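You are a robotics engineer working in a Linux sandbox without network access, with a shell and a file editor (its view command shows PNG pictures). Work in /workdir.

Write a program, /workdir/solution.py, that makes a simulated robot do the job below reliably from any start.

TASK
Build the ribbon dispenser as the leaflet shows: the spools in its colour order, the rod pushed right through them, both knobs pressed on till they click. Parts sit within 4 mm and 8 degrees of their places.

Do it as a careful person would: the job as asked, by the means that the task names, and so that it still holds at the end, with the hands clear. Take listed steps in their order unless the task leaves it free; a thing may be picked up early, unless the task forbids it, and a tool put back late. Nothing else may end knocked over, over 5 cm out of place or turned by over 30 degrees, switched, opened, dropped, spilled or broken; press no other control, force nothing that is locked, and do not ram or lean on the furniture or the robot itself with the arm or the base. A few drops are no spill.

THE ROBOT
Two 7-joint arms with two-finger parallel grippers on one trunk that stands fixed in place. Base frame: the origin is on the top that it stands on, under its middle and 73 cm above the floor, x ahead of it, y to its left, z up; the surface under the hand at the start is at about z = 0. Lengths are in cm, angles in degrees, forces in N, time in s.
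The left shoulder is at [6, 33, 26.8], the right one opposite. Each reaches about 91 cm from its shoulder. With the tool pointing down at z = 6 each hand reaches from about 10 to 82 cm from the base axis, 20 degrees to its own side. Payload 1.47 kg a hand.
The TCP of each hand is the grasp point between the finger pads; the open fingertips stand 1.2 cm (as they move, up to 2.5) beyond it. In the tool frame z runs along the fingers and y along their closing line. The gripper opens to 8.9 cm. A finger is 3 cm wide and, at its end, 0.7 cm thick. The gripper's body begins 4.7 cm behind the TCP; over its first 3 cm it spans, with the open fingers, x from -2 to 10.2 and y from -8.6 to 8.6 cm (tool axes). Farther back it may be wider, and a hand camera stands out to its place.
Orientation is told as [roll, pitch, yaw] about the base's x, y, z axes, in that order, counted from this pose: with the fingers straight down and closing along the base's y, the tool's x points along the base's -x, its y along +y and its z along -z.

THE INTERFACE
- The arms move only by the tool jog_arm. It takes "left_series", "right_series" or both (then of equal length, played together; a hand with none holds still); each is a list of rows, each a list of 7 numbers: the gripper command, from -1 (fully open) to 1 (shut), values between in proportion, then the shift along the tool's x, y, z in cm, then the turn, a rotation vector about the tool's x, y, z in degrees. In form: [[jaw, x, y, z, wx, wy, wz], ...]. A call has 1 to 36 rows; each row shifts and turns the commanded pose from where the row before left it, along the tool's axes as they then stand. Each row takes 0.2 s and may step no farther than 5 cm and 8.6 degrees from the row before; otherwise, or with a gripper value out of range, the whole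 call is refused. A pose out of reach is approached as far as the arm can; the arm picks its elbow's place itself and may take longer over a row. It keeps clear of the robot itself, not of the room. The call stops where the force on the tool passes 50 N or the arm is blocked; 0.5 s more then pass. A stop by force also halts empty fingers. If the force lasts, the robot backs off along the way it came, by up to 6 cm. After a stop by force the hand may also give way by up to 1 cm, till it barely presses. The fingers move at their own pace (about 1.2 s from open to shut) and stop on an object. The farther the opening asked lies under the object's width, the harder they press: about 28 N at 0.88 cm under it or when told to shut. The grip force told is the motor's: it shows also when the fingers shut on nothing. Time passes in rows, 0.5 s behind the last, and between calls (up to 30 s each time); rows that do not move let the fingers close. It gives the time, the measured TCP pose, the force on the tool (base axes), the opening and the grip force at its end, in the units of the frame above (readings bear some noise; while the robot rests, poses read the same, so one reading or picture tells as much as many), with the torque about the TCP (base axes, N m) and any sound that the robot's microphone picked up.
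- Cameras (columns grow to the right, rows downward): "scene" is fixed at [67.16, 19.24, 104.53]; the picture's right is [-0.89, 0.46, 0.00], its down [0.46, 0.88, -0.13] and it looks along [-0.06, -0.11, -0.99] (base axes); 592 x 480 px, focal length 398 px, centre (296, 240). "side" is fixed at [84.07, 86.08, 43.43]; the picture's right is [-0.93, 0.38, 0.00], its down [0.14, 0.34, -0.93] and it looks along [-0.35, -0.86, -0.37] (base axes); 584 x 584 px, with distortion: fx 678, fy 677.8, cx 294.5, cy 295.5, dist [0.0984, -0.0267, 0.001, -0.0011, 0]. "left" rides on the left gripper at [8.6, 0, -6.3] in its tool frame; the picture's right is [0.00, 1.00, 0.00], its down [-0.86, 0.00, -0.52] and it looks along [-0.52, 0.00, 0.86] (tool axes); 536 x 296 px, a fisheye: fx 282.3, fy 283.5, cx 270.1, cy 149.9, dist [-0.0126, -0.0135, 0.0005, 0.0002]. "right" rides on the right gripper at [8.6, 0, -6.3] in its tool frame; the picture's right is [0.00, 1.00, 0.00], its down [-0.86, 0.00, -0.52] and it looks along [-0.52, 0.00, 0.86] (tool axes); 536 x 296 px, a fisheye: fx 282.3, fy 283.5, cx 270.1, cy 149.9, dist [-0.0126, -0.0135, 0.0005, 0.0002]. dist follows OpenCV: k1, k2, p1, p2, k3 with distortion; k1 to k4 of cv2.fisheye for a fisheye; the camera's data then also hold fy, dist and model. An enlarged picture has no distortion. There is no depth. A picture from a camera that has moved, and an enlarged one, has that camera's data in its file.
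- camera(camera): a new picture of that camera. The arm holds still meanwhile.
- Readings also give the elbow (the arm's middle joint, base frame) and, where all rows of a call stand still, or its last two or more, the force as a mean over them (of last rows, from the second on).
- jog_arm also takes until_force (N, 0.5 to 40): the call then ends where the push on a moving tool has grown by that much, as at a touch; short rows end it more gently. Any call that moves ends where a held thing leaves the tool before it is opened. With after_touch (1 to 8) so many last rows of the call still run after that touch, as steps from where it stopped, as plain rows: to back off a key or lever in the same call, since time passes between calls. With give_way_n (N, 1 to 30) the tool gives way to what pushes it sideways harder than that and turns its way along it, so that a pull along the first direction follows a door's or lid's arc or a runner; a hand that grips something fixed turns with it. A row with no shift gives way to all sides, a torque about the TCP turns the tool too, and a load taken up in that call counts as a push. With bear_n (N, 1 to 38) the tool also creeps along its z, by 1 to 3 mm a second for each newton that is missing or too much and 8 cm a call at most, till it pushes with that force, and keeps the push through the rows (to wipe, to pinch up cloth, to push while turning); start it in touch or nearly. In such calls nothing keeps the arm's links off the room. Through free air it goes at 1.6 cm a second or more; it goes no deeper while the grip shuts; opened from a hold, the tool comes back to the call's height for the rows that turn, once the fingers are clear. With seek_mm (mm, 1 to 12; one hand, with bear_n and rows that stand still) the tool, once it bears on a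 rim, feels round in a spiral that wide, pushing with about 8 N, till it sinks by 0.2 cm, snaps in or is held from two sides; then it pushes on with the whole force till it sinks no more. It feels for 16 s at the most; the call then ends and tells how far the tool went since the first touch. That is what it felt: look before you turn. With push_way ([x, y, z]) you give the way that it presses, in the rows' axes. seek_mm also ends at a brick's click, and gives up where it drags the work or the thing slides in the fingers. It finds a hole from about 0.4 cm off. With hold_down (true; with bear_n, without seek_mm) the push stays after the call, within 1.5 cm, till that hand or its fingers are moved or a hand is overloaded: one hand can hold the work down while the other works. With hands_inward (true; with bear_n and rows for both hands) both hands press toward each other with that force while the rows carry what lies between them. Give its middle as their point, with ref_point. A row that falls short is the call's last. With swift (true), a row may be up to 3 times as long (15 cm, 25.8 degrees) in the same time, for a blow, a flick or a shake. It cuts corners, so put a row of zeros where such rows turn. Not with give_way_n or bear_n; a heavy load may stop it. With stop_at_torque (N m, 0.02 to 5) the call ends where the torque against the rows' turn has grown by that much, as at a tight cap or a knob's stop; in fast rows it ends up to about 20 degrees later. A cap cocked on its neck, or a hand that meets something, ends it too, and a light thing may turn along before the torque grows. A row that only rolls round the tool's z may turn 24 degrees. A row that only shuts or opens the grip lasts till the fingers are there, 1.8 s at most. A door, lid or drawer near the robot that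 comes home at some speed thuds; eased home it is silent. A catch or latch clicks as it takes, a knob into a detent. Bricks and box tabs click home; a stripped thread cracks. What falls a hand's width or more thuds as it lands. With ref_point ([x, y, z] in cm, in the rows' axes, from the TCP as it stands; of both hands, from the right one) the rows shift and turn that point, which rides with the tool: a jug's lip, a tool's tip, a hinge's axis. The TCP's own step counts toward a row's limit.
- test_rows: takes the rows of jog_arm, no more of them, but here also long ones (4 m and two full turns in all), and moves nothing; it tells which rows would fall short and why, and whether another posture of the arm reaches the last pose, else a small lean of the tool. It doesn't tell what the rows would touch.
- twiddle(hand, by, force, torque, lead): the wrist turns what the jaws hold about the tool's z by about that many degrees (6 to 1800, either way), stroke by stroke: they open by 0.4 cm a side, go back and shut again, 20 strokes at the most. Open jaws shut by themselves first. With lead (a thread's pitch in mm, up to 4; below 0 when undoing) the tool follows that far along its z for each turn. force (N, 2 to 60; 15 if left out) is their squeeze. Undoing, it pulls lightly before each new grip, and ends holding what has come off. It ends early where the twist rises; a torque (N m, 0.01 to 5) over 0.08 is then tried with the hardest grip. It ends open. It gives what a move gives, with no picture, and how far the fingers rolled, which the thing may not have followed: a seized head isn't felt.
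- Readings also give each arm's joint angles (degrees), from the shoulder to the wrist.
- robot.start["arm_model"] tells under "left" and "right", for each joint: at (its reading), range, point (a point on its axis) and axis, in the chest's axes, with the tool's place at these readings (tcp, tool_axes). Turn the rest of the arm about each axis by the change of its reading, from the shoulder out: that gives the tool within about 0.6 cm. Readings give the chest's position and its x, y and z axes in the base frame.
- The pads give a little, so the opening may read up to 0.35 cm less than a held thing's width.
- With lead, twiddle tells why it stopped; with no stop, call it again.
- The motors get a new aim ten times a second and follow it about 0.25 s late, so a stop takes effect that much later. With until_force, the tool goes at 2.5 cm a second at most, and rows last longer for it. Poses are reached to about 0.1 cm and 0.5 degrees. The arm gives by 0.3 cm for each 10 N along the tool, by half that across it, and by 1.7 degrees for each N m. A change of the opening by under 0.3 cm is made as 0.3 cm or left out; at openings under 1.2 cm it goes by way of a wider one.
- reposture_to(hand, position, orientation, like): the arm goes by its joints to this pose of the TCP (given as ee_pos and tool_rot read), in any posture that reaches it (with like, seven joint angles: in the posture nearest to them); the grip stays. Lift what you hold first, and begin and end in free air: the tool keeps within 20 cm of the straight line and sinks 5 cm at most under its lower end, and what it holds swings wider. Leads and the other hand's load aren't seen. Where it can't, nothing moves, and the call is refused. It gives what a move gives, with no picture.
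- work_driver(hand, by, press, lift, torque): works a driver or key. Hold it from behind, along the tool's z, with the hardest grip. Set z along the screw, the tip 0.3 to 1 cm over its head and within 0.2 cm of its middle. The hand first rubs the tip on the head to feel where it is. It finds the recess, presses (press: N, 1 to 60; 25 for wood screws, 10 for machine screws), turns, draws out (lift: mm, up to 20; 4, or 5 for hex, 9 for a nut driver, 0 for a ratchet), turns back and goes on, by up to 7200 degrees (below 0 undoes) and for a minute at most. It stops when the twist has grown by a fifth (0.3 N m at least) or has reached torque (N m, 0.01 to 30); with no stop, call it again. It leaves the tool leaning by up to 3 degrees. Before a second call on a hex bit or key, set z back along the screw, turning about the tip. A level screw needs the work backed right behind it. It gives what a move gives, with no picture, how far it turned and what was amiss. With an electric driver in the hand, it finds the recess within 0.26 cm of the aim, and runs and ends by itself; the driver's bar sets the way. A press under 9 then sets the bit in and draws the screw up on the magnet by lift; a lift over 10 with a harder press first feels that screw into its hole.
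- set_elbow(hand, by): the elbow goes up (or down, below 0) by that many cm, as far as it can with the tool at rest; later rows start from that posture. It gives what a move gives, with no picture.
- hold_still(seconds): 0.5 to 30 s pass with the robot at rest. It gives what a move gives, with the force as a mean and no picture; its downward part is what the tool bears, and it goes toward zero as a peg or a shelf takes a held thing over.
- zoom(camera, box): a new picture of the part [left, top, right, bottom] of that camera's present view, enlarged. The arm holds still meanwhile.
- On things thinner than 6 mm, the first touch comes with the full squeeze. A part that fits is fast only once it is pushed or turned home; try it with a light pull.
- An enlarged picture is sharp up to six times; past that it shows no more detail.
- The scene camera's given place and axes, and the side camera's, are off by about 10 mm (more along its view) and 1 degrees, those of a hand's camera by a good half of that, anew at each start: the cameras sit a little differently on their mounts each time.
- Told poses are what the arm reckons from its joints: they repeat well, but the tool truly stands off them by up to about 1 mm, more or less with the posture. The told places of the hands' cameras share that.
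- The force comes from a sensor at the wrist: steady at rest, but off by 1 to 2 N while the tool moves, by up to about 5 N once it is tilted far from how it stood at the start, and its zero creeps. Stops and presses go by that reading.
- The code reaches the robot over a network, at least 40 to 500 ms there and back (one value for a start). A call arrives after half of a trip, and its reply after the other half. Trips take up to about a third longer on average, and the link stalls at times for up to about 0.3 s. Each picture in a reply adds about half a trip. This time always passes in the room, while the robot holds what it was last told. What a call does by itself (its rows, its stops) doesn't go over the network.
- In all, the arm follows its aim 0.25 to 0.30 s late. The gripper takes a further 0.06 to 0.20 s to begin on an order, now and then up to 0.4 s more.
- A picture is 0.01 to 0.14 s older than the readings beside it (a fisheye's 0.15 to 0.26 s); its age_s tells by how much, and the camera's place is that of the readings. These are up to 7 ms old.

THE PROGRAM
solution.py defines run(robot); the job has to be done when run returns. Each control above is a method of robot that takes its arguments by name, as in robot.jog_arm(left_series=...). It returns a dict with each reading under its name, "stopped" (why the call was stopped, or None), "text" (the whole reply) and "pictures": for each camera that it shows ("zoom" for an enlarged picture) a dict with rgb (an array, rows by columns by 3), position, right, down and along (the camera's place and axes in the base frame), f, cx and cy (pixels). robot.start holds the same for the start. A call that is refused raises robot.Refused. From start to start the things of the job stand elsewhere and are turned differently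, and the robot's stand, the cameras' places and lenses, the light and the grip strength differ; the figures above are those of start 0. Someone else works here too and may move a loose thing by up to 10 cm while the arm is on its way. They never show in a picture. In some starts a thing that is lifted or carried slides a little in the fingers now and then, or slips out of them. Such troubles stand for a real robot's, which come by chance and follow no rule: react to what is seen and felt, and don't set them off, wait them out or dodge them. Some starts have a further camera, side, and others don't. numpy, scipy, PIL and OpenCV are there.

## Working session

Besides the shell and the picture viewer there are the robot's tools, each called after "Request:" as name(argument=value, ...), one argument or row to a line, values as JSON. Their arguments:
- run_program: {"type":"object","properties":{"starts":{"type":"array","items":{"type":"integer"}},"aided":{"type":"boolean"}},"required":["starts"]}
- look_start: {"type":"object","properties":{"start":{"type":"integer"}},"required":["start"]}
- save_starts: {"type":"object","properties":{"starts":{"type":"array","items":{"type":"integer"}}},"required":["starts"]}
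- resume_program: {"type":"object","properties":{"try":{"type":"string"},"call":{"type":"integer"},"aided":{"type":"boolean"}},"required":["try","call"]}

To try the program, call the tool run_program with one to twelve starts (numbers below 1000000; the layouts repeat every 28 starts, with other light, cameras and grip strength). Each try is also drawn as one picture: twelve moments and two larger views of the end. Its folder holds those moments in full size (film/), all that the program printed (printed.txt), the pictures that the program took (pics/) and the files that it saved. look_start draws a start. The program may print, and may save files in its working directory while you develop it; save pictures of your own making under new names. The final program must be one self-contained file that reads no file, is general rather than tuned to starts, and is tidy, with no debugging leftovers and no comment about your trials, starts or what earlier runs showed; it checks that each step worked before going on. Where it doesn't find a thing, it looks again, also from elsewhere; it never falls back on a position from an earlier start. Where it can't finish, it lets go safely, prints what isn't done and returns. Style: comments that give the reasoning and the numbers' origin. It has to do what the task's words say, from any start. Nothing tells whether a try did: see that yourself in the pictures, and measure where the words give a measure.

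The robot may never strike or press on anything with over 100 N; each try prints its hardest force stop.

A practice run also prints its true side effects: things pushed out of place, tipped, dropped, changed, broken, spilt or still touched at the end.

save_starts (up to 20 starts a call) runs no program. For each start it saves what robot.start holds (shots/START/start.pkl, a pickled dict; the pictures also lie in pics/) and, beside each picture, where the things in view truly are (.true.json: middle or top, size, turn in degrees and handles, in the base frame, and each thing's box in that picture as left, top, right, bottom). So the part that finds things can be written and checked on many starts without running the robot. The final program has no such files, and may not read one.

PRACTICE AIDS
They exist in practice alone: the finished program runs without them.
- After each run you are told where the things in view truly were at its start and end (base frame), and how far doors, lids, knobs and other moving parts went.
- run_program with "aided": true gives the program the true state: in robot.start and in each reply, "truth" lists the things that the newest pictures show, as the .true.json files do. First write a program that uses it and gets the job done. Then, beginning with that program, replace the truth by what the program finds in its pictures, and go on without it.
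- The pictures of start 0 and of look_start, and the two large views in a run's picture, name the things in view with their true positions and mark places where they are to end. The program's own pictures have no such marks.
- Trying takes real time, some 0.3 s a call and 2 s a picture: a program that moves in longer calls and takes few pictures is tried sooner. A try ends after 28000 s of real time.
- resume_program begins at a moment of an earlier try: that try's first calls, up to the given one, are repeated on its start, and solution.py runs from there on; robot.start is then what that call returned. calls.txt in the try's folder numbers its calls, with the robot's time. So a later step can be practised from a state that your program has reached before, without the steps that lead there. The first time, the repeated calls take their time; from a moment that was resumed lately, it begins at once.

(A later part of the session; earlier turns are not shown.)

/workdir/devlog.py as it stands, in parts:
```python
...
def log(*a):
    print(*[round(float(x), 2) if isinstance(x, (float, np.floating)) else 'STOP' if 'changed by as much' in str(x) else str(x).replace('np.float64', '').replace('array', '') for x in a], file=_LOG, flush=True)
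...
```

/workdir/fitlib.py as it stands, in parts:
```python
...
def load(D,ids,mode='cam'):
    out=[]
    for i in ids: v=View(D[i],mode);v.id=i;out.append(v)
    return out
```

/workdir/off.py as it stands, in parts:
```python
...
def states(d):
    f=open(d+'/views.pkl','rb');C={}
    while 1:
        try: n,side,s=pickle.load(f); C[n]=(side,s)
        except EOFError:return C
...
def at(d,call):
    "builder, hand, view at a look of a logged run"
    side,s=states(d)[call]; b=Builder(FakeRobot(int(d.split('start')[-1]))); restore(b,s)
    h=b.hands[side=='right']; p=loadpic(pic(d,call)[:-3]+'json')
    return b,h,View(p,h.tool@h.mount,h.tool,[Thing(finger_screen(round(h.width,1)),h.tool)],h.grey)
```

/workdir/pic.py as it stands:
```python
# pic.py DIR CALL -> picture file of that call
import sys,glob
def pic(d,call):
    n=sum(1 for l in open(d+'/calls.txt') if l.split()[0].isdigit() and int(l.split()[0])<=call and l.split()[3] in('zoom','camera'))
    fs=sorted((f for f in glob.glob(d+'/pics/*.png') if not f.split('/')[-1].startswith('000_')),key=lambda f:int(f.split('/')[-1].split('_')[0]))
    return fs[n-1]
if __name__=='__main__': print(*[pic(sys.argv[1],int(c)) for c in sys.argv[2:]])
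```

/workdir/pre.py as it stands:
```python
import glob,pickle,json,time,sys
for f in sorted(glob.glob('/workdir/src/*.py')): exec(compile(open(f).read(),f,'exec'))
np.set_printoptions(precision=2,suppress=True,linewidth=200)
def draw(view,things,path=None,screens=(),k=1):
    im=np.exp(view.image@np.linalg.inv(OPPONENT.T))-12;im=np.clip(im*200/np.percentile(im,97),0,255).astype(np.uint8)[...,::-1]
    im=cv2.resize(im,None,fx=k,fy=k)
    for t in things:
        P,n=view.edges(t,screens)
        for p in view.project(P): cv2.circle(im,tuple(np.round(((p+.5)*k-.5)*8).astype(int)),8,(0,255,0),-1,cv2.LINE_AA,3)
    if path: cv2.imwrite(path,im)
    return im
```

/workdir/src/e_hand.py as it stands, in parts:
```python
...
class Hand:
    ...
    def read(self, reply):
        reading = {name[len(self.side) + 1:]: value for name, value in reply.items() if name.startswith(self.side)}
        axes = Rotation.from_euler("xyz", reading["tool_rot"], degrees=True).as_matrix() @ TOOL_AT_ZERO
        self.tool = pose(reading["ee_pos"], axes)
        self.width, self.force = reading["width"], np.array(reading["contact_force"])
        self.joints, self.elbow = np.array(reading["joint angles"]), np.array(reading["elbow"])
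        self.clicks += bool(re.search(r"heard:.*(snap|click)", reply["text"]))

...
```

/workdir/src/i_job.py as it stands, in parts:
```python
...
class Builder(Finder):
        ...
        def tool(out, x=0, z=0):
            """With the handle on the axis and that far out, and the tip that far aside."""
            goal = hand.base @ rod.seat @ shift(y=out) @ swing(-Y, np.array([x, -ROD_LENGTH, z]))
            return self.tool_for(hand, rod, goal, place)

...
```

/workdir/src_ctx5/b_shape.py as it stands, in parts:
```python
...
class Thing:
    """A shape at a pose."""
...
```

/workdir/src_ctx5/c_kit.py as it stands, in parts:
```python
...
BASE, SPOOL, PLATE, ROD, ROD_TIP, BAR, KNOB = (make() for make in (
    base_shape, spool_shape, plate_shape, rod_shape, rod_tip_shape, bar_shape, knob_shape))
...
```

Request:
run_program(
  starts=[1067,1046,1062,1030,1023,1035],
)

```text
start 1067: the program ran to its end; ended at 1808 s after 1088 calls; force stops 0; side effects: none; picture: runs/021_start1067/film.png
truly, at the start (base frame, cm): dispenser end plate middle [75.0, -41.0, 4.7], turned 135.0 degrees; dispenser end plate middle [70.7, -36.7, 4.7], turned 135.0 degrees; red ribbon spool middle [79.2, -26.5, 4.0], turned 135.0 degrees; orange ribbon spool middle [44.0, 8.7, 4.0], turned 135.0 degrees; yellow ribbon spool middle [85.2, -32.5, 4.0], turned 135.0 degrees; green ribbon spool middle [50.0, 2.7, 4.0], turned 135.0 degrees; teal ribbon spool middle [76.3, -23.5, 4.0], turned 135.0 degrees; blue ribbon spool middle [38.1, 14.6, 4.0], turned 135.0 degrees; purple ribbon spool middle [88.2, -35.4, 4.0], turned 135.0 degrees; pink ribbon spool middle [41.0, 11.7, 4.0], turned 135.0 degrees; white ribbon spool middle [82.2, -29.5, 4.0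], turned 135.0 degrees; black ribbon spool middle [47.0, 5.7, 4.0], turned 135.0 degrees; dispenser rod middle [60.8, -12.8, 3.1], turned 135.0 degrees; ribbon guide bar middle [65.1, -8.5, 1.6], turned 135.0 degrees; push-on knob middle [41.0, -1.4, 2.0], turned 135.0 degrees; push-on knob middle [36.1, 3.5, 2.0], turned 135.0 degrees
truly, at the end (base frame, cm): dispenser end plate middle [57.9, -28.5, 4.9], turned 134.0 degrees; dispenser end plate middle [41.9, -12.9, 7.9], turned 121.0 degrees; red ribbon spool middle [56.6, -26.8, 4.8], turned 134.0 degrees; orange ribbon spool middle [55.0, -25.4, 4.9], turned 134.0 degrees; yellow ribbon spool middle [53.6, -23.8, 4.9], turned 134.0 degrees; green ribbon spool middle [52.1, -22.3, 5.1], turned 134.0 degrees; teal ribbon spool middle [50.6, -20.7, 5.0], turned 134.0 degrees; blue ribbon spool middle [49.0, -19.1, 4.9], turned 134.0 degrees; purple ribbon spool middle [47.4, -17.4, 4.9], turned 134.0 degrees; pink ribbon spool middle [46.3, -16.4, 5.9], turned 134.0 degrees; white ribbon spool middle [44.2, -15.4, 5.8], turned 134.0 degrees; black ribbon spool middle [43.0, -13.8, 8.1], turned 123.0 degrees; dispenser rod middle [35.4, -6.1, 5.5], turned 134.0 degrees; ribbon guide bar middle [62.8, -6.3, 1.6], turned 134.0 degrees; push-on knob middle [38.9, 1.2, 2.0], turned 134.0 degrees; push-on knob middle [34.0, 6.3, 2.0], turned 134.0 degrees
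rod: the held part isn't seen between the fingers
rod: the rod doesn't go through
rod: the rod doesn't go through
rod: the rod doesn't go through
rod: the rod doesn't go through
rod: the rod doesn't go through
rod: the rod doesn't go through
Stopped: the rod can't be put in its place
Not done: rod, guide bar, first knob, second knob.

start 1046: the program ran to its end; ended at 2848 s after 1844 calls; force stops 0; side effects: none; picture: runs/021_start1046/film.png
truly, at the start (base frame, cm): dispenser end plate middle [75.0, -41.0, 4.7], turned 135.0 degrees; dispenser end plate middle [70.7, -36.7, 4.7], turned 135.0 degrees; red ribbon spool middle [79.2, -26.5, 4.0], turned 135.0 degrees; orange ribbon spool middle [44.0, 8.7, 4.0], turned 135.0 degrees; yellow ribbon spool middle [85.2, -32.5, 4.0], turned 135.0 degrees; green ribbon spool middle [50.0, 2.7, 4.0], turned 135.0 degrees; teal ribbon spool middle [76.3, -23.5, 4.0], turned 135.0 degrees; blue ribbon spool middle [38.1, 14.6, 4.0], turned 135.0 degrees; purple ribbon spool middle [88.2, -35.4, 4.0], turned 135.0 degrees; pink ribbon spool middle [41.0, 11.7, 4.0], turned 135.0 degrees; white ribbon spool middle [82.2, -29.5, 4.0], turned 135.0 degrees; black ribbon spool middle [47.0, 5.7, 4.0], turned 135.0 degrees; dispenser rod middle [60.8, -12.8, 3.1], turned 135.0 degrees; ribbon guide bar middle [65.1, -8.5, 1.6], turned 135.0 degrees; push-on knob middle [41.0, -1.4, 2.0], turned 135.0 degrees; push-on knob middle [36.1, 3.5, 2.0], turned 135.0 degrees
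truly, at the end (base frame, cm): dispenser end plate middle [60.8, -30.9, 4.9], turned 135.0 degrees; dispenser end plate middle [40.7, -11.5, 3.8], turned 136.0 degrees; red ribbon spool middle [59.3, -29.2, 4.8], turned 135.0 degrees; orange ribbon spool middle [57.6, -27.6, 4.8], turned 135.0 degrees; yellow ribbon spool middle [55.8, -26.2, 4.8], turned -45.0 degrees; green ribbon spool middle [54.0, -24.5, 4.8], turned 135.0 degrees; teal ribbon spool middle [52.5, -22.7, 4.8], turned 135.0 degrees; blue ribbon spool middle [50.8, -21.1, 4.8], turned 134.0 degrees; purple ribbon spool middle [48.4, -18.6, 4.7], turned 135.0 degrees; pink ribbon spool middle [46.6, -16.9, 4.7], turned 135.0 degrees; white ribbon spool middle [41.5, -26.3, 1.5], turned 45.0 degrees; black ribbon spool middle [62.5, -18.0, 2.0], turned -128.0 degrees; dispenser rod middle [34.1, -4.7, 3.1], turned 134.0 degrees; ribbon guide bar middle [65.0, -8.4, 1.6], turned 135.0 degrees; push-on knob middle [41.0, -1.4, 2.0], turned 135.0 degrees; push-on knob middle [36.0, 3.6, 2.0], turned 135.0 degrees
yellow spool: the right arm fell short: stopped in row 5 (right hand): the held thing left the tool; the commanded pose is now the measured one
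rod: the rod doesn't go through
rod: the rod doesn't go through
rod: the rod doesn't go through
rod: the rod doesn't go through
rod: the rod doesn't go through
rod: the rod isn't in its place yet
rod: the rod doesn't go through
rod: the rod doesn't go through
rod: the rod doesn't go through
rod: the rod doesn't go through
rod: the rod doesn't go through
rod: the rod doesn't go through
Stopped: the rod can't be put in its place
Not done: rod, guide bar, first knob, second knob.

start 1062: the program ran to its end; ended at 1143 s after 620 calls; force stops 0; side effects: none; picture: runs/021_start1062/film.png
truly, at the start (base frame, cm): dispenser end plate middle [75.0, -41.0, 4.7], turned 135.0 degrees; dispenser end plate middle [70.7, -36.7, 4.7], turned 135.0 degrees; red ribbon spool middle [79.2, -26.5, 4.0], turned 135.0 degrees; orange ribbon spool middle [44.0, 8.7, 4.0], turned 135.0 degrees; yellow ribbon spool middle [85.2, -32.5, 4.0], turned 135.0 degrees; green ribbon spool middle [50.0, 2.7, 4.0], turned 135.0 degrees; teal ribbon spool middle [76.3, -23.5, 4.0], turned 135.0 degrees; blue ribbon spool middle [38.1, 14.6, 4.0], turned 135.0 degrees; purple ribbon spool middle [88.2, -35.4, 4.0], turned 135.0 degrees; pink ribbon spool middle [41.0, 11.7, 4.0], turned 135.0 degrees; white ribbon spool middle [82.2, -29.5, 4.0], turned 135.0 degrees; black ribbon spool middle [47.0, 5.7, 4.0], turned 135.0 degrees; dispenser rod middle [60.8, -12.8, 3.1], turned 135.0 degrees; ribbon guide bar middle [65.1, -8.5, 1.6], turned 135.0 degrees; push-on knob middle [41.0, -1.4, 2.0], turned 135.0 degrees; push-on knob middle [36.1, 3.5, 2.0], turned 135.0 degrees
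truly, at the end (base frame, cm): dispenser end plate middle [60.8, -30.9, 4.9], turned 135.0 degrees; dispenser end plate middle [42.7, -12.9, 4.9], turned 135.0 degrees; red ribbon spool middle [59.4, -29.2, 4.8], turned 135.0 degrees; orange ribbon spool middle [57.7, -27.6, 4.8], turned 135.0 degrees; yellow ribbon spool middle [56.0, -26.0, 4.8], turned 135.0 degrees; green ribbon spool middle [54.1, -24.4, 4.8], turned 135.0 degrees; teal ribbon spool middle [52.7, -22.6, 4.8], turned 135.0 degrees; blue ribbon spool middle [50.9, -21.1, 4.8], turned 135.0 degrees; purple ribbon spool middle [49.2, -19.4, 4.8], turned 135.0 degrees; pink ribbon spool middle [47.5, -17.7, 4.8], turned 135.0 degrees; white ribbon spool middle [45.9, -15.9, 4.8], turned 135.0 degrees; black ribbon spool middle [44.2, -14.3, 4.8], turned 135.0 degrees; dispenser rod middle [51.5, -21.6, 4.8], turned 135.0 degrees; ribbon guide bar middle [55.4, -18.2, 4.1], turned 135.0 degrees; push-on knob middle [62.8, -25.6, 5.5], turned 105.0 degrees; push-on knob middle [48.0, -10.7, 5.5], turned 134.0 degrees
The dispenser is built.

start 1030: the program ran to its end; ended at 1043 s after 627 calls; force stops 0; side effects: none; picture: runs/021_start1030/film.png
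truly, at the start (base frame, cm): dispenser end plate middle [44.0, -22.0, 4.7], turned 90.0 degrees; dispenser end plate middle [44.0, -16.0, 4.7], turned 90.0 degrees; red ribbon spool middle [57.3, -14.8, 4.0], turned 90.0 degrees; orange ribbon spool middle [57.3, 35.0, 4.0], turned 90.0 degrees; yellow ribbon spool middle [57.3, -23.2, 4.0], turned 90.0 degrees; green ribbon spool middle [57.3, 26.6, 4.0], turned 90.0 degrees; teal ribbon spool middle [57.3, -10.6, 4.0], turned 90.0 degrees; blue ribbon spool middle [57.3, 43.4, 4.0], turned 90.0 degrees; purple ribbon spool middle [57.3, -27.4, 4.0], turned 90.0 degrees; pink ribbon spool middle [57.3, 39.2, 4.0], turned 90.0 degrees; white ribbon spool middle [57.3, -19.0, 4.0], turned 90.0 degrees; black ribbon spool middle [57.3, 30.8, 4.0], turned 90.0 degrees; dispenser rod middle [53.9, 8.0, 3.1], turned 90.0 degrees; ribbon guide bar middle [60.0, 8.0, 1.6], turned 90.0 degrees; push-on knob middle [48.0, 30.0, 2.0], turned 90.0 degrees; push-on knob middle [48.0, 37.0, 2.0], turned 90.0 degrees
truly, at the end (base frame, cm): dispenser end plate middle [41.1, -4.8, 4.9], turned 90.0 degrees; dispenser end plate middle [41.1, 20.8, 4.9], turned 90.0 degrees; red ribbon spool middle [41.0, -2.7, 4.8], turned 90.0 degrees; orange ribbon spool middle [41.0, -0.4, 4.8], turned 90.0 degrees; yellow ribbon spool middle [41.1, 2.1, 4.8], turned 90.0 degrees; green ribbon spool middle [41.0, 4.5, 4.8], turned 90.0 degrees; teal ribbon spool middle [41.1, 6.7, 4.8], turned 90.0 degrees; blue ribbon spool middle [41.0, 9.2, 4.8], turned 90.0 degrees; purple ribbon spool middle [40.9, 11.5, 4.8], turned 90.0 degrees; pink ribbon spool middle [41.0, 13.9, 4.8], turned 90.0 degrees; white ribbon spool middle [40.9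, 16.2, 4.8], turned 90.0 degrees; black ribbon spool middle [41.1, 18.5, 4.8], turned 90.0 degrees; dispenser rod middle [41.2, 8.4, 4.6], turned 90.0 degrees; ribbon guide bar middle [46.3, 8.0, 4.1], turned 90.0 degrees; push-on knob middle [46.2, -2.5, 5.5], turned 60.0 degrees; push-on knob middle [46.3, 18.5, 5.5], turned 62.0 degrees
second knob: the second knob isn't where it should be
The dispenser is built.

start 1023: the program ran to its end; ended at 1170 s after 715 calls; force stops 0; side effects: none; picture: runs/021_start1023/film.png
truly, at the start (base frame, cm): dispenser end plate middle [44.0, -42.0, 4.7], turned 90.0 degrees; dispenser end plate middle [44.0, -36.0, 4.7], turned 90.0 degrees; red ribbon spool middle [57.2, -34.8, 4.0], turned 90.0 degrees; orange ribbon spool middle [57.3, 15.0, 4.0], turned 90.0 degrees; yellow ribbon spool middle [57.2, -43.2, 4.0], turned 90.0 degrees; green ribbon spool middle [57.3, 6.6, 4.0], turned 90.0 degrees; teal ribbon spool middle [57.2, -30.6, 4.0], turned 90.0 degrees; blue ribbon spool middle [57.3, 23.4, 4.0], turned 90.0 degrees; purple ribbon spool middle [57.2, -47.4, 4.0], turned 90.0 degrees; pink ribbon spool middle [57.3, 19.2, 4.0], turned 90.0 degrees; white ribbon spool middle [57.2, -39.0, 4.0], turned 90.0 degrees; black ribbon spool middle [57.3, 10.8, 4.0], turned 90.0 degrees; dispenser rod middle [53.9, -12.1, 3.1], turned 90.0 degrees; ribbon guide bar middle [60.0, -12.0, 1.6], turned 90.0 degrees; push-on knob middle [48.0, 10.0, 2.0], turned 90.0 degrees; push-on knob middle [48.0, 17.0, 2.0], turned 90.0 degrees
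truly, at the end (base frame, cm): dispenser end plate middle [41.1, -24.9, 4.9], turned 90.0 degrees; dispenser end plate middle [41.2, 0.7, 4.9], turned 90.0 degrees; red ribbon spool middle [40.9, -22.8, 4.8], turned 90.0 degrees; orange ribbon spool middle [41.2, -20.4, 4.8], turned 90.0 degrees; yellow ribbon spool middle [41.0, -18.0, 4.8], turned 90.0 degrees; green ribbon spool middle [41.1, -15.6, 4.8], turned 90.0 degrees; teal ribbon spool middle [41.2, -13.3, 4.8], turned 90.0 degrees; blue ribbon spool middle [41.3, -10.9, 4.8], turned 90.0 degrees; purple ribbon spool middle [41.2, -8.5, 4.8], turned 90.0 degrees; pink ribbon spool middle [41.3, -6.2, 4.8], turned 90.0 degrees; white ribbon spool middle [41.2, -3.8, 4.8], turned 90.0 degrees; black ribbon spool middle [41.1, -1.4, 4.8], turned 90.0 degrees; dispenser rod middle [41.1, -11.7, 4.6], turned 90.0 degrees; ribbon guide bar middle [46.3, -12.1, 4.1], turned 90.0 degrees; push-on knob middle [46.3, -22.6, 5.5], turned 64.0 degrees; push-on knob middle [46.3, -1.6, 5.5], turned 75.0 degrees
The dispenser is built.

start 1035: the program ran to its end; ended at 1426 s after 783 calls; force stops 0; side effects: none; picture: runs/021_start1035/film.png
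truly, at the start (base frame, cm): dispenser end plate middle [44.0, -42.0, 4.7], turned 90.0 degrees; dispenser end plate middle [44.0, -36.0, 4.7], turned 90.0 degrees; red ribbon spool middle [57.2, -34.8, 4.0], turned 90.0 degrees; orange ribbon spool middle [57.3, 15.0, 4.0], turned 90.0 degrees; yellow ribbon spool middle [57.2, -43.2, 4.0], turned 90.0 degrees; green ribbon spool middle [57.3, 6.6, 4.0], turned 90.0 degrees; teal ribbon spool middle [57.2, -30.6, 4.0], turned 90.0 degrees; blue ribbon spool middle [57.3, 23.4, 4.0], turned 90.0 degrees; purple ribbon spool middle [57.2, -47.4, 4.0], turned 90.0 degrees; pink ribbon spool middle [57.3, 19.2, 4.0], turned 90.0 degrees; white ribbon spool middle [57.2, -39.0, 4.0], turned 90.0 degrees; black ribbon spool middle [57.3, 10.8, 4.0], turned 90.0 degrees; dispenser rod middle [53.9, -12.1, 3.1], turned 90.0 degrees; ribbon guide bar middle [60.0, -12.0, 1.6], turned 90.0 degrees; push-on knob middle [48.0, 10.0, 2.0], turned 90.0 degrees; push-on knob middle [48.0, 17.0, 2.0], turned 90.0 degrees
truly, at the end (base frame, cm): dispenser end plate middle [41.0, -24.7, 4.9], turned 90.0 degrees; dispenser end plate middle [39.7, 34.3, 2.8], turned -92.0 degrees; red ribbon spool middle [41.0, -22.6, 4.8], turned 90.0 degrees; orange ribbon spool middle [41.1, -20.1, 4.8], turned 90.0 degrees; yellow ribbon spool middle [40.9, -17.8, 4.8], turned 90.0 degrees; green ribbon spool middle [41.0, -15.5, 4.8], turned 90.0 degrees; teal ribbon spool middle [41.1, -13.2, 4.8], turned 90.0 degrees; blue ribbon spool middle [40.9, -10.7, 4.8], turned 90.0 degrees; purple ribbon spool middle [40.8, -8.3, 4.8], turned 90.0 degrees; pink ribbon spool middle [39.3, 56.3, 4.8], turned -89.0 degrees; white ribbon spool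 middle [39.4, 54.5, 4.6], turned -89.0 degrees; black ribbon spool middle [39.5, 52.2, 5.1], turned -90.0 degrees; dispenser rod middle [39.6, 45.4, 4.1], turned -89.0 degrees; ribbon guide bar middle [60.0, -12.0, 1.6], turned 90.0 degrees; push-on knob middle [48.0, 10.0, 2.0], turned 90.0 degrees; push-on knob middle [48.0, 17.0, 2.0], turned 90.0 degrees
rod: the rod doesn't go through
rod: the held part isn't seen between the fingers
Stopped: the rod is nowhere to be seen
Not done: rod, guide bar, first knob, second knob.
```

```bash
cd /workdir; for s in 1067 1035; do echo "=== $s"; sed -n '/inspect red/,$p' runs/021_start$s/log.txt | grep -v "hardest\|repostured\|   press\|eased\| inspect" | head -48 | cut -c1-190; done
```

```text
=== 1067
== rod 0 call 416 t 704.7
 off rod 12.87 -1.7
plan rod left 3.2 (([ 0.01,  0.01, -0.  ]), (-6.3866363061464995)) (([-0., -0.,  0.]), (6.533463724038313)) 2006 2
measure rod 0.86 [51.84 -3.78  3.12] [-0.    0.03 -0.    0.02  0.    0.25]
 at False [ 0.01  0.11 -0.03 -0.3   0.24  0.24] [-0.4 -0.5 -0.4]
 grip 1.76 [-0.8 -0.2 -0.2]
 load 0.81 [ 0.    0.03  0.    0.   -0.    0.07] 0.81 [-0.04  0.02  0.04  0.   -0.    0.07] 1.76
 tip 0.75 [-0.02  0.04 -0.02] 0.67 [0.04 0.08 0.69]
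 push False [[-0.01, 20.48, -0.22], [0.04, -7.42, -0.16]] [-0.7 -0.3 -0.7]
 load 0.78 [-0.07 -0.    0.   -0.    0.   -0.  ] 0.78 [-0.16 -0.    0.09 -0.    0.   -0.04] 1.76
 push False [[0.12, 11.92, -0.32], [0.18, -15.98, -0.26]] [-0.6  0.1  0.2]
 load 0.82 [-0.01 -0.    0.   -0.    0.    0.01] 0.82 [-0.06 -0.    0.05 -0.    0.   -0.02] 1.76
 push False [[-0.02, 3.35, -0.21], [-0.01, -24.55, -0.36]] [-0.9  0.1 -0.4]
 load 0.82 [-0.02 -0.    0.   -0.    0.    0.  ] 0.84 [-0.36  0.03  0.35 -0.   -0.    0.01] 1.76
 push False [[0.04, 0.84, -0.12], [0.09, -27.06, -0.14]] [-1.   0.2 -0.7]
 push True [[0.03, 0.26, -0.05], [0.08, -27.64, -0.07]] [-1.3  0.6 -0.6]
 push False [[-0.03, 0.82, -0.02], [0.01, -27.08, -0.04]] [-0.7  0.2 -0.9]
 push True [[-0.04, 0.25, -0.06], [-0.23, -27.65, -0.12]] [-2.   1.  -0.5]
 push True [[-0.03, 0.24, -0.1], [0.01, -27.66, 0.18]] [-1.9  1.1 -0.2]
 push True [[0.05, 0.22, -0.02], [0.1, -27.68, -0.23]] [-2.4  1.4 -0.1]
 push True [[-0.03, 0.24, -0.04], [-0.23, -27.66, 0.11]] [-2.1  1.2 -0.5]
 push False [[-0.07, 0.76, 0.01], [-0.03, -27.14, -0.14]] [-0.7  0.2 -1.1]
 push True [[-0.02, 0.2, -0.04], [0.17, -27.7, -0.19]] [-2.4  1.2 -0.1]
 push False [[-0.05, 0.56, -0.57], [-0.19, -27.32, -1.39]] [-2.4  2.   1.1]
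 push True [[-0.03, 0.23, 0.05], [-0.38, -27.66, -0.26]] [-2.1  1.3 -0.9]
 push True [[-0.1, 0.52, -0.39], [0.04, -27.38, -0.86]] [-1.6  0.9  0.5]
 push False [[-0.1, 1.38, -0.12], [0.28, -26.51, -0.47]] [-1.5  0.2 -0.1]
 push True [[-0.01, 1.09, -0.03], [0.58, -26.8, -0.25]] [-3.   0.9 -0.6]
 push True [[0.03, 1.54, -0.13], [-0.47, -26.35, -0.45]] [ 0.5 -0.9 -0.8]
 push True [[-0.04, 2.01, -0.58], [0.05, -25.89, -0.85]] [-0.2 -0.5 -0.6]
 load -0.05 [-0.01  0.   -0.   -0.   -0.   -0.  ] 0.0 [ 0.  0. -0.  0.  0.  0.] 1.76
MISHAP the held part isn't seen between the fingers 495
== rod 1 call 498 t 890.8
examine rod 0.56 [-0.   15.12  1.28 -1.21  0.    0.02]
   colours [([4.41, 0.2 , 0.45]), ([4.48, 0.38, 0.28]), ([4.33, 0.62, 0.22])]
 off rod 2.04 -0.24
plan rod left 3.21 (([-0.85, -0.85,  0.  ]), (6.797010589621806)) (([-0., -0.,  0.]), (6.533463724038313)) 2190 2
measure rod 0.4 [ 41.   -11.09   4.6 ] [ 0.02  0.11  0.    0.01  0.   -0.02]
 at False [-0.03 -0.03  0.02 -0.3   0.4  -0.12] [-0.9 -0.2 -0.5]
 grip 1.76 [-0.5 -0.4 -0.2]
 push True [[0.01, 1.73, -0.04], [-0.04, -26.17, -0.14]] [-1.2  0.3 -0.1]
 push True [[-0.08, 2.32, -0.3], [-0.13, -25.58, -0.78]] [-1.5  0.6  2.2]
 load 0.19 [-0.01  0.01 -0.    0.    0.    0.  ] 0.41 [-1.42  0.04 -0.7   0.01 -0.   -0.  ] 1.76
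 push True [[-0.09, 4.64, 0.4], [-0.09, -23.26, 0.64]] [ 1.4 -2.2 -0.5]
 load 0.4 [-0.    0.   -0.    0.   -0.   -0.01] 0.5 [-0.7  -0.06  0.61 -0.   -0.    0.02] 1.76
 push True [[-0.02, 6.22, 0.06], [0.07, -21.68, -0.18]] [ 1.1 -2.2 -0.2]
 load 0.49 [ 0.03 -0.01  0.   -0.    0.   -0.02] 0.59 [-0.45 -0.02  0.41  0.   -0.   -0.  ] 1.76
 push True [[-0.01, 7.08, -0.37], [-0.25, -20.82, -0.81]] [ 0.1 -0.6  0.6]
=== 1035
== rod 0 call 397 t 642.3
 off rod 12.82 -1.68
plan rod left 3.58 (([ 0.09, -0.  ,  0.  ]), (-57.702658038014846)) (([-0.,  0.,  0.]), (-49.74691595279768)) 2077 2
measure rod 0.79 [53.92  0.69  3.13] [-0.01  0.27 -0.    0.01  0.    0.7 ]
 at False [ 0.02 -0.01  0.06  0.2  -0.1   0.17] [-1.2 -0.3 -0.2]
 grip 1.76 [-0.7  0.   0. ]
 load 0.71 [-0.06  0.02  0.    0.    0.   -0.11] 0.79 [-0.07  0.04  0.01  0.    0.    0.09] 1.76
 tip 0.75 [-0.04  0.17  0.01] 0.61 [0.02 0.03 0.05]
 push False [[0.09, 20.59, 0.02], [0.1, -7.31, 0.02]] [-1.  -0.2 -0.5]
 load 0.72 [-0.    0.01  0.    0.    0.   -0.07] 0.76 [-1.19  0.02  1.02 -0.   -0.   -0.19] 1.76
 push True [[-0.03, 18.36, 0.04], [-0.07, -9.54, 0.09]] [-1.1  1.7 -0.5]
 load 0.8 [-0.09  0.    0.   -0.    0.   -0.1 ] 0.8 [-0.1   0.    0.01 -0.    0.   -0.09] 1.76
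 push True [[0.07, 18.68, 0.03], [0.02, -9.22, 0.13]] [-1.1 -1.1 -0.1]
 load 0.78 [-0.    0.    0.   -0.    0.   -0.03] 0.79 [-0.07 -0.    0.08 -0.   -0.   -0.05] 1.76
 push True [[-0.04, 18.9, -0.11], [0.03, -9.0, 0.09]] [-1.1 -1.   0.1]
 load 0.78 [ 0.02 -0.    0.   -0.   -0.   -0.06] 0.78 [-0.3  -0.01  0.28  0.01  0.    0.09] 1.76
 push True [[-0.09, 19.02, -0.07], [0.11, -8.87, -0.36]] [-1.1  0.8 -0.2]
 load 0.78 [-0.    0.    0.    0.    0.    0.06] 0.78 [-0.05  0.    0.04  0.    0.    0.06] 1.76
 push True [[-0.04, 19.04, -0.05], [-0.11, -8.86, 0.04]] [-0.6  0.4 -0.2]
 load 0.79 [-0.01 -0.01  0.   -0.    0.   -0.07] 0.79 [-0.08 -0.01  0.09  0.    0.   -0.06] 1.76
 push True [[0.02, 19.12, -0.05], [0.17, -8.78, -0.3]] [-1.3  0.6 -0.4]
 load 0.77 [0.04 0.01 0.   0.   0.   0.09] 0.79 [-0.34 -0.    0.33  0.01  0.    0.24] 1.76
 push True [[-0.03, 19.33, -0.01], [-0.24, -8.57, 0.01]] [-0.5  1.  -0.2]
 load 0.73 [-0.01 -0.01  0.    0.   -0.   -0.05] 0.79 [ 0.16 -0.   -0.15 -0.   -0.   -0.1 ] 1.76
 push True [[-0.02, 19.24, 0.0], [0.2, -8.65, 0.07]] [-0.8  1.2 -0.2]
 load 0.79 [-0.    0.01 -0.    0.   -0.    0.1 ] 0.79 [ 0.02  0.01 -0.01  0.   -0.    0.09] 1.76
 push True [[0.0, 19.32, -0.01], [0.57, -8.57, -0.13]] [-1.1  0.9 -0.1]
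 load 0.76 [ 0.01  0.   -0.    0.01  0.    0.24] 0.76 [ 0.14  0.01 -0.12  0.    0.    0.14] 1.76
 push True [[-0.03, 19.47, -0.03], [-0.41, -8.42, -0.01]] [-1.   0.6 -0.5]
 load 0.65 [-0.01 -0.   -0.    0.    0.    0.01] 0.66 [ 0.01 -0.   -0.01  0.    0.    0.01] 1.76
 push True [[0.01, 19.4, -0.0], [0.22, -8.5, 0.36]] [-1.2  2.  -0.4]
 load 0.78 [ 0.03 -0.01  0.   -0.   -0.   -0.06] 0.76 [ 0.28  0.01 -0.23 -0.01  0.   -0.1 ] 1.76
 push True [[-0.04, 19.49, -0.09], [-0.15, -8.41, -0.56]] [-0.9  1.4 -0.3]
 load 0.75 [ 0.02 -0.01  0.   -0.01 -0.   -0.25] 0.75 [-0.15 -0.02  0.15 -0.01 -0.   -0.25] 1.76
 push True [[-0.03, 19.34, -0.1], [-0.16, -8.56, 0.43]] [-1.4  1.4 -0.3]
MISHAP the rod doesn't go through 483
== rod 1 call 486 t 783.2
examine rod 0.38 [  -0.46    8.86   -0.49   -0.     -1.32 -179.88]
   colours [None, None, None]
leaflet 0.82 [20.16  0.12 13.69]
  search [0.55, 0.47, 0.26, 0.29, 0.47, 0.34, 0.09, 0.09]
examine rod 0.39 [ 1.4  31.19  2.74  1.57 -0.06 -4.42]
   colours [([ 4.81, -0.01, -0.01]), ([ 4.66, -0.01, -0.01]), ([4.07, 0.8 , 0.22])]
examine rod 0.4 [   0.19   33.89   -0.32   -0.01   -3.09 -179.61]
   colours [([4.46, 0.82, 0.27]), ([4.3 , 0.53, 0.17]), ([4.51, 0.73, 0.2 ])]
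 off rod 19.63 -0.04
plan rod left 5.27 (([-1.97, -0.01,  0.  ]), (110.35861700115083)) (([-0.,  0.,  0.]), (-49.5339395057284)) 1912 2
measure rod 0.5 [41.33 22.04  3.  ] [-0.14 -0.01 -0.   -0.01 -0.01 -0.31]
```

```bash
cd /workdir && for s in 1046; do echo "=== $s"; sed -n '/== rod 0/,$p' runs/021_start$s/log.txt | grep -v "hardest\|repostured\|   press\|eased\| inspect" | head -26 | cut -c1-150; done; for d in runs/021_start{1062,1030,1023} runs/018_start{1015,1016,1037,1034}; do echo $d; sed -n '/== rod 0/,/== guide/p' $d/log.txt | grep " load\| tip\|push" | cut -c1-110 | awk '/load|tip/{print} /push/{l=$0} END{print l}' | sed 's/  */ /g'; done
```

```text
=== 1046
== rod 0 call 528 t 827.4
 off rod 12.78 -1.7
plan rod left 3.19 (([ 0.01,  0.01, -0.  ]), (-6.096501522783086)) (([ 0.,  0., -0.]), (6.591488395080205)) 2006 2
measure rod 0.81 [51.77 -3.85  3.11] [-0.02 -0.01 -0.    0.02  0.    0.56]
 at False [-0.   -0.04 -0.06 -0.2   0.13  0.03] [0.3 0.7 0.2]
 grip 1.75 [0.4 0.1 0.6]
 load 0.8 [-0.   -0.   -0.   -0.   -0.    0.11] 0.82 [-0.38 -0.01  0.26  0.   -0.    0.04] 1.75
 tip 0.75 [ 0.08 -0.01 -0.01] 0.68 [-0.08  0.06  0.35]
 push False [[0.06, 20.47, -0.05], [0.17, -7.43, 0.01]] [ 0.2  0.1 -0.3]
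 load 0.77 [-0.06 -0.02 -0.   -0.    0.   -0.07] 0.79 [ 0.15 -0.02 -0.14 -0.   -0.    0.01] 1.75
 push False [[0.11, 11.9, -0.1], [0.07, -16.0, -0.1]] [ 0.2  0.1 -0.5]
 load 0.76 [-0.01  0.    0.   -0.    0.   -0.02] 0.77 [-0.43  0.03  0.37 -0.   -0.    0.02] 1.75
 push False [[0.1, 3.2, -0.18], [0.06, -24.7, -0.12]] [-0.2  0.7  0.1]
 load 0.57 [-0.01 -0.    0.   -0.    0.   -0.  ] 0.68 [-0.49  0.03  0.37 -0.   -0.   -0.  ] 1.75
 push True [[0.03, 3.39, -0.11], [0.09, -24.51, -0.12]] [-1.4  2.1 -0.2]
 load 0.69 [ 0.06  0.    0.    0.   -0.    0.05] 0.72 [ 0.88  0.02 -0.65  0.   -0.   -0.05] 1.75
 push True [[-0.06, 3.22, 0.27], [0.02, -24.68, 0.55]] [ 0.9 -0.4  2.2]
 load 0.71 [ 0.03  0.    0.    0.   -0.   -0.  ] 0.72 [ 0.12 -0.01 -0.11 -0.   -0.   -0.01] 1.75
 push True [[-0.02, 3.99, 0.19], [0.02, -23.9, 0.71]] [ 1.3 -0.8  0.4]
 load 0.72 [-0.01 -0.   -0.   -0.   -0.   -0.03] 0.76 [-0.58  0.01  0.4  -0.   -0.   -0.05] 1.75
 push True [[-0.02, 5.34, -0.08], [-0.01, -22.56, -0.53]] [-0.1  0.7  0.1]
 load 0.75 [-0.01  0.   -0.   -0.   -0.   -0.04] 0.78 [ 0.12  0.01 -0.1  -0.    0.   -0.09] 1.75
 push True [[-0.03, 5.94, -0.11], [-0.34, -21.96, -0.31]] [0.  0.5 0.7]
 load 0.76 [-0.01 -0.    0.   -0.   -0.   -0.05] 0.76 [-0.14 -0.02  0.11 -0.   -0.   -0.06] 1.75
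 push True [[-0.0, 6.6, -0.1], [0.15, -21.3, -0.39]] [-0.7 -0.1  0.8]
 load 0.76 [ 0.    0.   -0.   -0.   -0.   -0.05] 0.76 [ 0.    0.   -0.   -0.   -0.   -0.05] 1.75
runs/021_start1062
 load 0.74 [-0.04 -0. 0. 0. 0. 0.04] 0.8 [-0.26 0.01 0.09 0. -0. -0.02] 1.76
 tip 0.74 [-0.03 0.03 0.01] 0.61 [-0.17 -0.25 0.58]
 load 0.73 [0.03 0.01 0. 0. 0. 0. ] 0.79 [ 0.35 -0.03 -0.3 -0. 0. -0.07] 1.76
 load 0.81 [-0.03 0. 0. 0. 0. 0. ] 0.81 [-0.33 0.04 0.27 -0. -0. -0.07] 1.76
 load 0.73 [-0. -0. 0. 0. 0. 0.03] 0.79 [-0.42 0.04 0.38 -0. -0. -0.01] 1.76
 push True [[-0.01, 0.16, -0.02], [-0.24, -27.74, -0.23]] [-2. 2.7 -1.4]
runs/021_start1030
 load 0.73 [-0.05 -0.05 -0. -0. 0. -0.02] 0.71 [ 0.05 -0.04 -0.12 -0. 0. -0.09] 1.77
 tip 0.7 [ 0. 0.03 -0.06] 0.62 [ 0.08 0.13 -0.07]
 load 0.74 [ 0.01 -0.01 0. -0. 0. -0.05] 0.76 [-0.16 -0.03 0.18 0. 0. 0.07] 1.77
 load 0.79 [ 0. 0. -0. -0. 0. 0.04] 0.79 [ 0. 0. -0. -0. 0. 0.03] 1.77
 load 0.81 [-0. -0.01 0. 0. 0. 0.01] 0.81 [-0. -0.01 -0. 0. 0. 0.02] 1.77
 push True [[0.06, -0.01, -0.02], [0.06, -27.91, -0.0]] [ 0.3 1. -0.6]
runs/021_start1023
 load 0.76 [-0.05 -0.01 -0. -0. -0. 0.02] 0.76 [-0.05 -0.01 -0. -0. -0. 0.01] 1.75
 tip 0.66 [ 0.01 -0. -0.01] 0.51 [ 0.02 -0.21 0.01]
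 load 0.74 [ 0.01 0. -0. -0. -0. 0.05] 0.76 [-0.23 -0.02 0.22 -0. -0. -0.11] 1.75
 load 0.74 [ 0. -0. -0. 0. 0. -0.1] 0.8 [ 0.22 0.01 -0.22 0. -0. -0.11] 1.75
 load 0.73 [ 0.01 0.01 -0. 0. -0. -0. ] 0.75 [-0.23 -0.01 0.23 -0. -0. -0.02] 1.75
 push True [[0.03, 0.01, -0.02], [0.17, -27.89, 0.02]] [1. 1.2 0.2]
runs/018_start1015
 load 0.75 [-0.06 -0.01 0. -0. 0. -0.03] 0.75 [-0.1 -0.01 0.04 -0. 0. -0.04] 1.76
 tip 0.75 [-0.03 -0.02 -0.01] 0.55 [ 0. -0.23 -0.07]
 load 0.78 [ 0. 0. 0. -0. 0. -0.07] 0.78 [-0.02 0. 0.02 0. 0. -0.06] 1.76
 load 0.79 [-0.01 0. 0. 0. 0. 0.04] 0.81 [-0.05 0.01 0.05 0. 0. 0.05] 1.76
 load 0.76 [ 0.01 -0. 0. -0. 0. -0. ] 0.76 [ 0.01 0. 0. -0. 0. 0. ] 1.76
 push True [[-0.01, 0.04, -0.03], [0.03, -27.86, -0.07]] [ 0.5 1.6 -0.8]
runs/018_start1016
 load 0.69 [-0.1 -0.02 -0. -0. 0. -0.09] 0.71 [-0.01 -0.02 -0.08 -0. 0. -0.04] 1.76
 tip 0.77 [-0.19 0.02 -0.02] 0.54 [-0.14 -0.16 0.3 ]
 load 0.73 [-0.01 0.02 -0. 0. -0. 0.03] 0.73 [ 0.03 0.01 -0.03 0. -0. 0.09] 1.76
 load 0.71 [-0.01 -0. -0. 0. -0. 0.01] 0.72 [ 0.07 0.01 -0.07 -0. 0. -0.03] 1.76
 load 0.69 [ 0. 0.03 -0. 0. -0. -0.02] 0.69 [ 0.01 0.02 -0.01 0. -0. -0.02] 1.76
 push True [[-0.06, 0.03, -0.1], [-0.17, -27.87, -0.16]] [ 0. 0.3 -0.9]
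runs/018_start1037
 load 0.78 [-0.08 -0.04 -0. -0. -0. -0.01] 0.83 [ 0.08 -0.02 -0.15 -0. 0. -0.04] 1.77
 tip 0.72 [ 0.05 -0.02 -0.07] 0.64 [ 0.06 -0.04 -0.15]
 load 0.79 [ 0.01 -0.02 0. -0. 0. -0.01] 0.79 [-0.06 -0.02 0.06 -0. 0. -0.03] 1.77
 load 0.8 [-0. 0. 0. 0. 0. -0.03] 0.8 [-0.01 0. 0.01 0. 0. -0.03] 1.77
 load 0.76 [ 0. -0.01 0. -0. 0. 0.01] 0.75 [-0.05 -0. 0.04 -0. 0. 0.02] 1.77
 push True [[0.04, -0.06, -0.06], [-0.03, -27.96, 0.02]] [ 0.2 0.9 -0.6]
runs/018_start1034
 load 0.74 [-0.07 0. 0. 0. 0. 0.05] 0.79 [-0.18 -0.04 0.08 -0. -0. -0.06] 1.75
 tip 0.79 [0.04 0.02 0.06] 0.67 [ 0.13 -0.09 0.1 ]
 load 0.73 [-0. -0.01 0. -0. 0. 0.05] 0.73 [-0.02 -0.01 0.01 -0. -0. 0.03] 1.75
 load 0.71 [ 0. -0. -0. 0. 0. 0.08] 0.71 [ 0.02 -0.01 -0.02 -0. 0. 0.08] 1.75
 load 0.77 [-0.01 -0.03 0. -0. 0. 0.01] 0.75 [-0.1 -0.02 0.07 -0. 0. 0. ] 1.75
 push True [[0.01, -0.02, -0.03], [-0.04, -27.92, -0.0]] [-0.8 0.2 -0.5]
```

```bash
cd /workdir; cat > st1.py <<'P'
import re,glob,sys,numpy as np,collections
np.set_printoptions(precision=2,suppress=True,linewidth=200)
for pat in sys.argv[1:]:
 for d in sorted(glob.glob(pat)):
  part=None;n=0
  for l in open(d+'/log.txt'):
    if l.startswith('== '): part=l[3:].split(' call')[0];n=0
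    if l.startswith(' load') and not part.startswith('rod'):
        v=np.array(re.findall(r'-?\d+\.?\d*',l),float);n+=1
        q0,a,q1,b=v[0],v[1:7],v[7],v[8:14]
        far=np.linalg.norm(a[:3]-b[:3])>0.2
        if q1>q0+(0.02 if far else .08) or np.linalg.norm(a[:3])>.2: print(d[5:],part,n,q0,a[[0,2,4]],q1,b[[0,2,4]])
P
python3 st1.py 'runs/021*' 'runs/018*'
```

```text
021_start1030 green spool 0 1 0.2 [ 0.04 -0.    1.83] 0.89 [-0.07 -0.21  0.37]
021_start1046 second end plate 0 1 0.2 [0.02 0.   0.16] 0.75 [-0.09  0.68  0.46]
021_start1062 blue spool 0 1 0.74 [-0.17 -0.   -1.14] 0.82 [ 0.04 -0.1  -0.48]
021_start1062 pink spool 0 1 0.68 [-0.14 -0.   -0.95] 0.8 [ 0.05 -0.1  -0.32]
021_start1062 first end plate 0 1 0.1 [-0.02  0.    0.26] 0.59 [-0.05  0.66 -1.93]
018_start1034 first knob 1 2 0.8 [0.   0.   0.05] 0.84 [-0.16  0.15 -1.07]
018_start1034 first knob 2 1 0.74 [-0.01  0.   -0.38] 0.82 [-0.17  0.16 -1.67]
018_start1037 orange spool 0 1 0.74 [-0.02 -0.    1.11] 0.87 [ 0.11 -0.13 -0.16]
018_start1037 green spool 0 1 0.76 [ 0.01 -0.    0.98] 0.89 [ 0.12 -0.12 -0.2 ]
018_start1037 pink spool 0 1 0.77 [-0.01 -0.    0.95] 0.86 [ 0.09 -0.1  -0.12]
018_start1037 black spool 0 1 0.79 [-0.01 -0.    0.99] 0.89 [ 0.11 -0.11 -0.14]
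```

```bash
cd /workdir && cat > t14.py <<'P'
exec(open('off.py').read())
ims=[]
for d in ('runs/021_start1035','runs/021_start1046'):
    S=states(d); ns=[n for n,(side,s) in S.items() if (l:=s['hands'][side=='right']['load']) and l[0]==2][:4]
    for n in (ns[0],ns[1],ns[3]):
        b,h,v=at(d,n); im=draw(v,[Thing(ROD,h.tool@h.load.frame)]); ims.append(cv2.resize(im,(420,420)))
cv2.imwrite('v/rod.jpg',np.vstack([np.hstack(ims[:3]),np.hstack(ims[3:])]))
P
python3 t14.py
```

```text
(no output)
```

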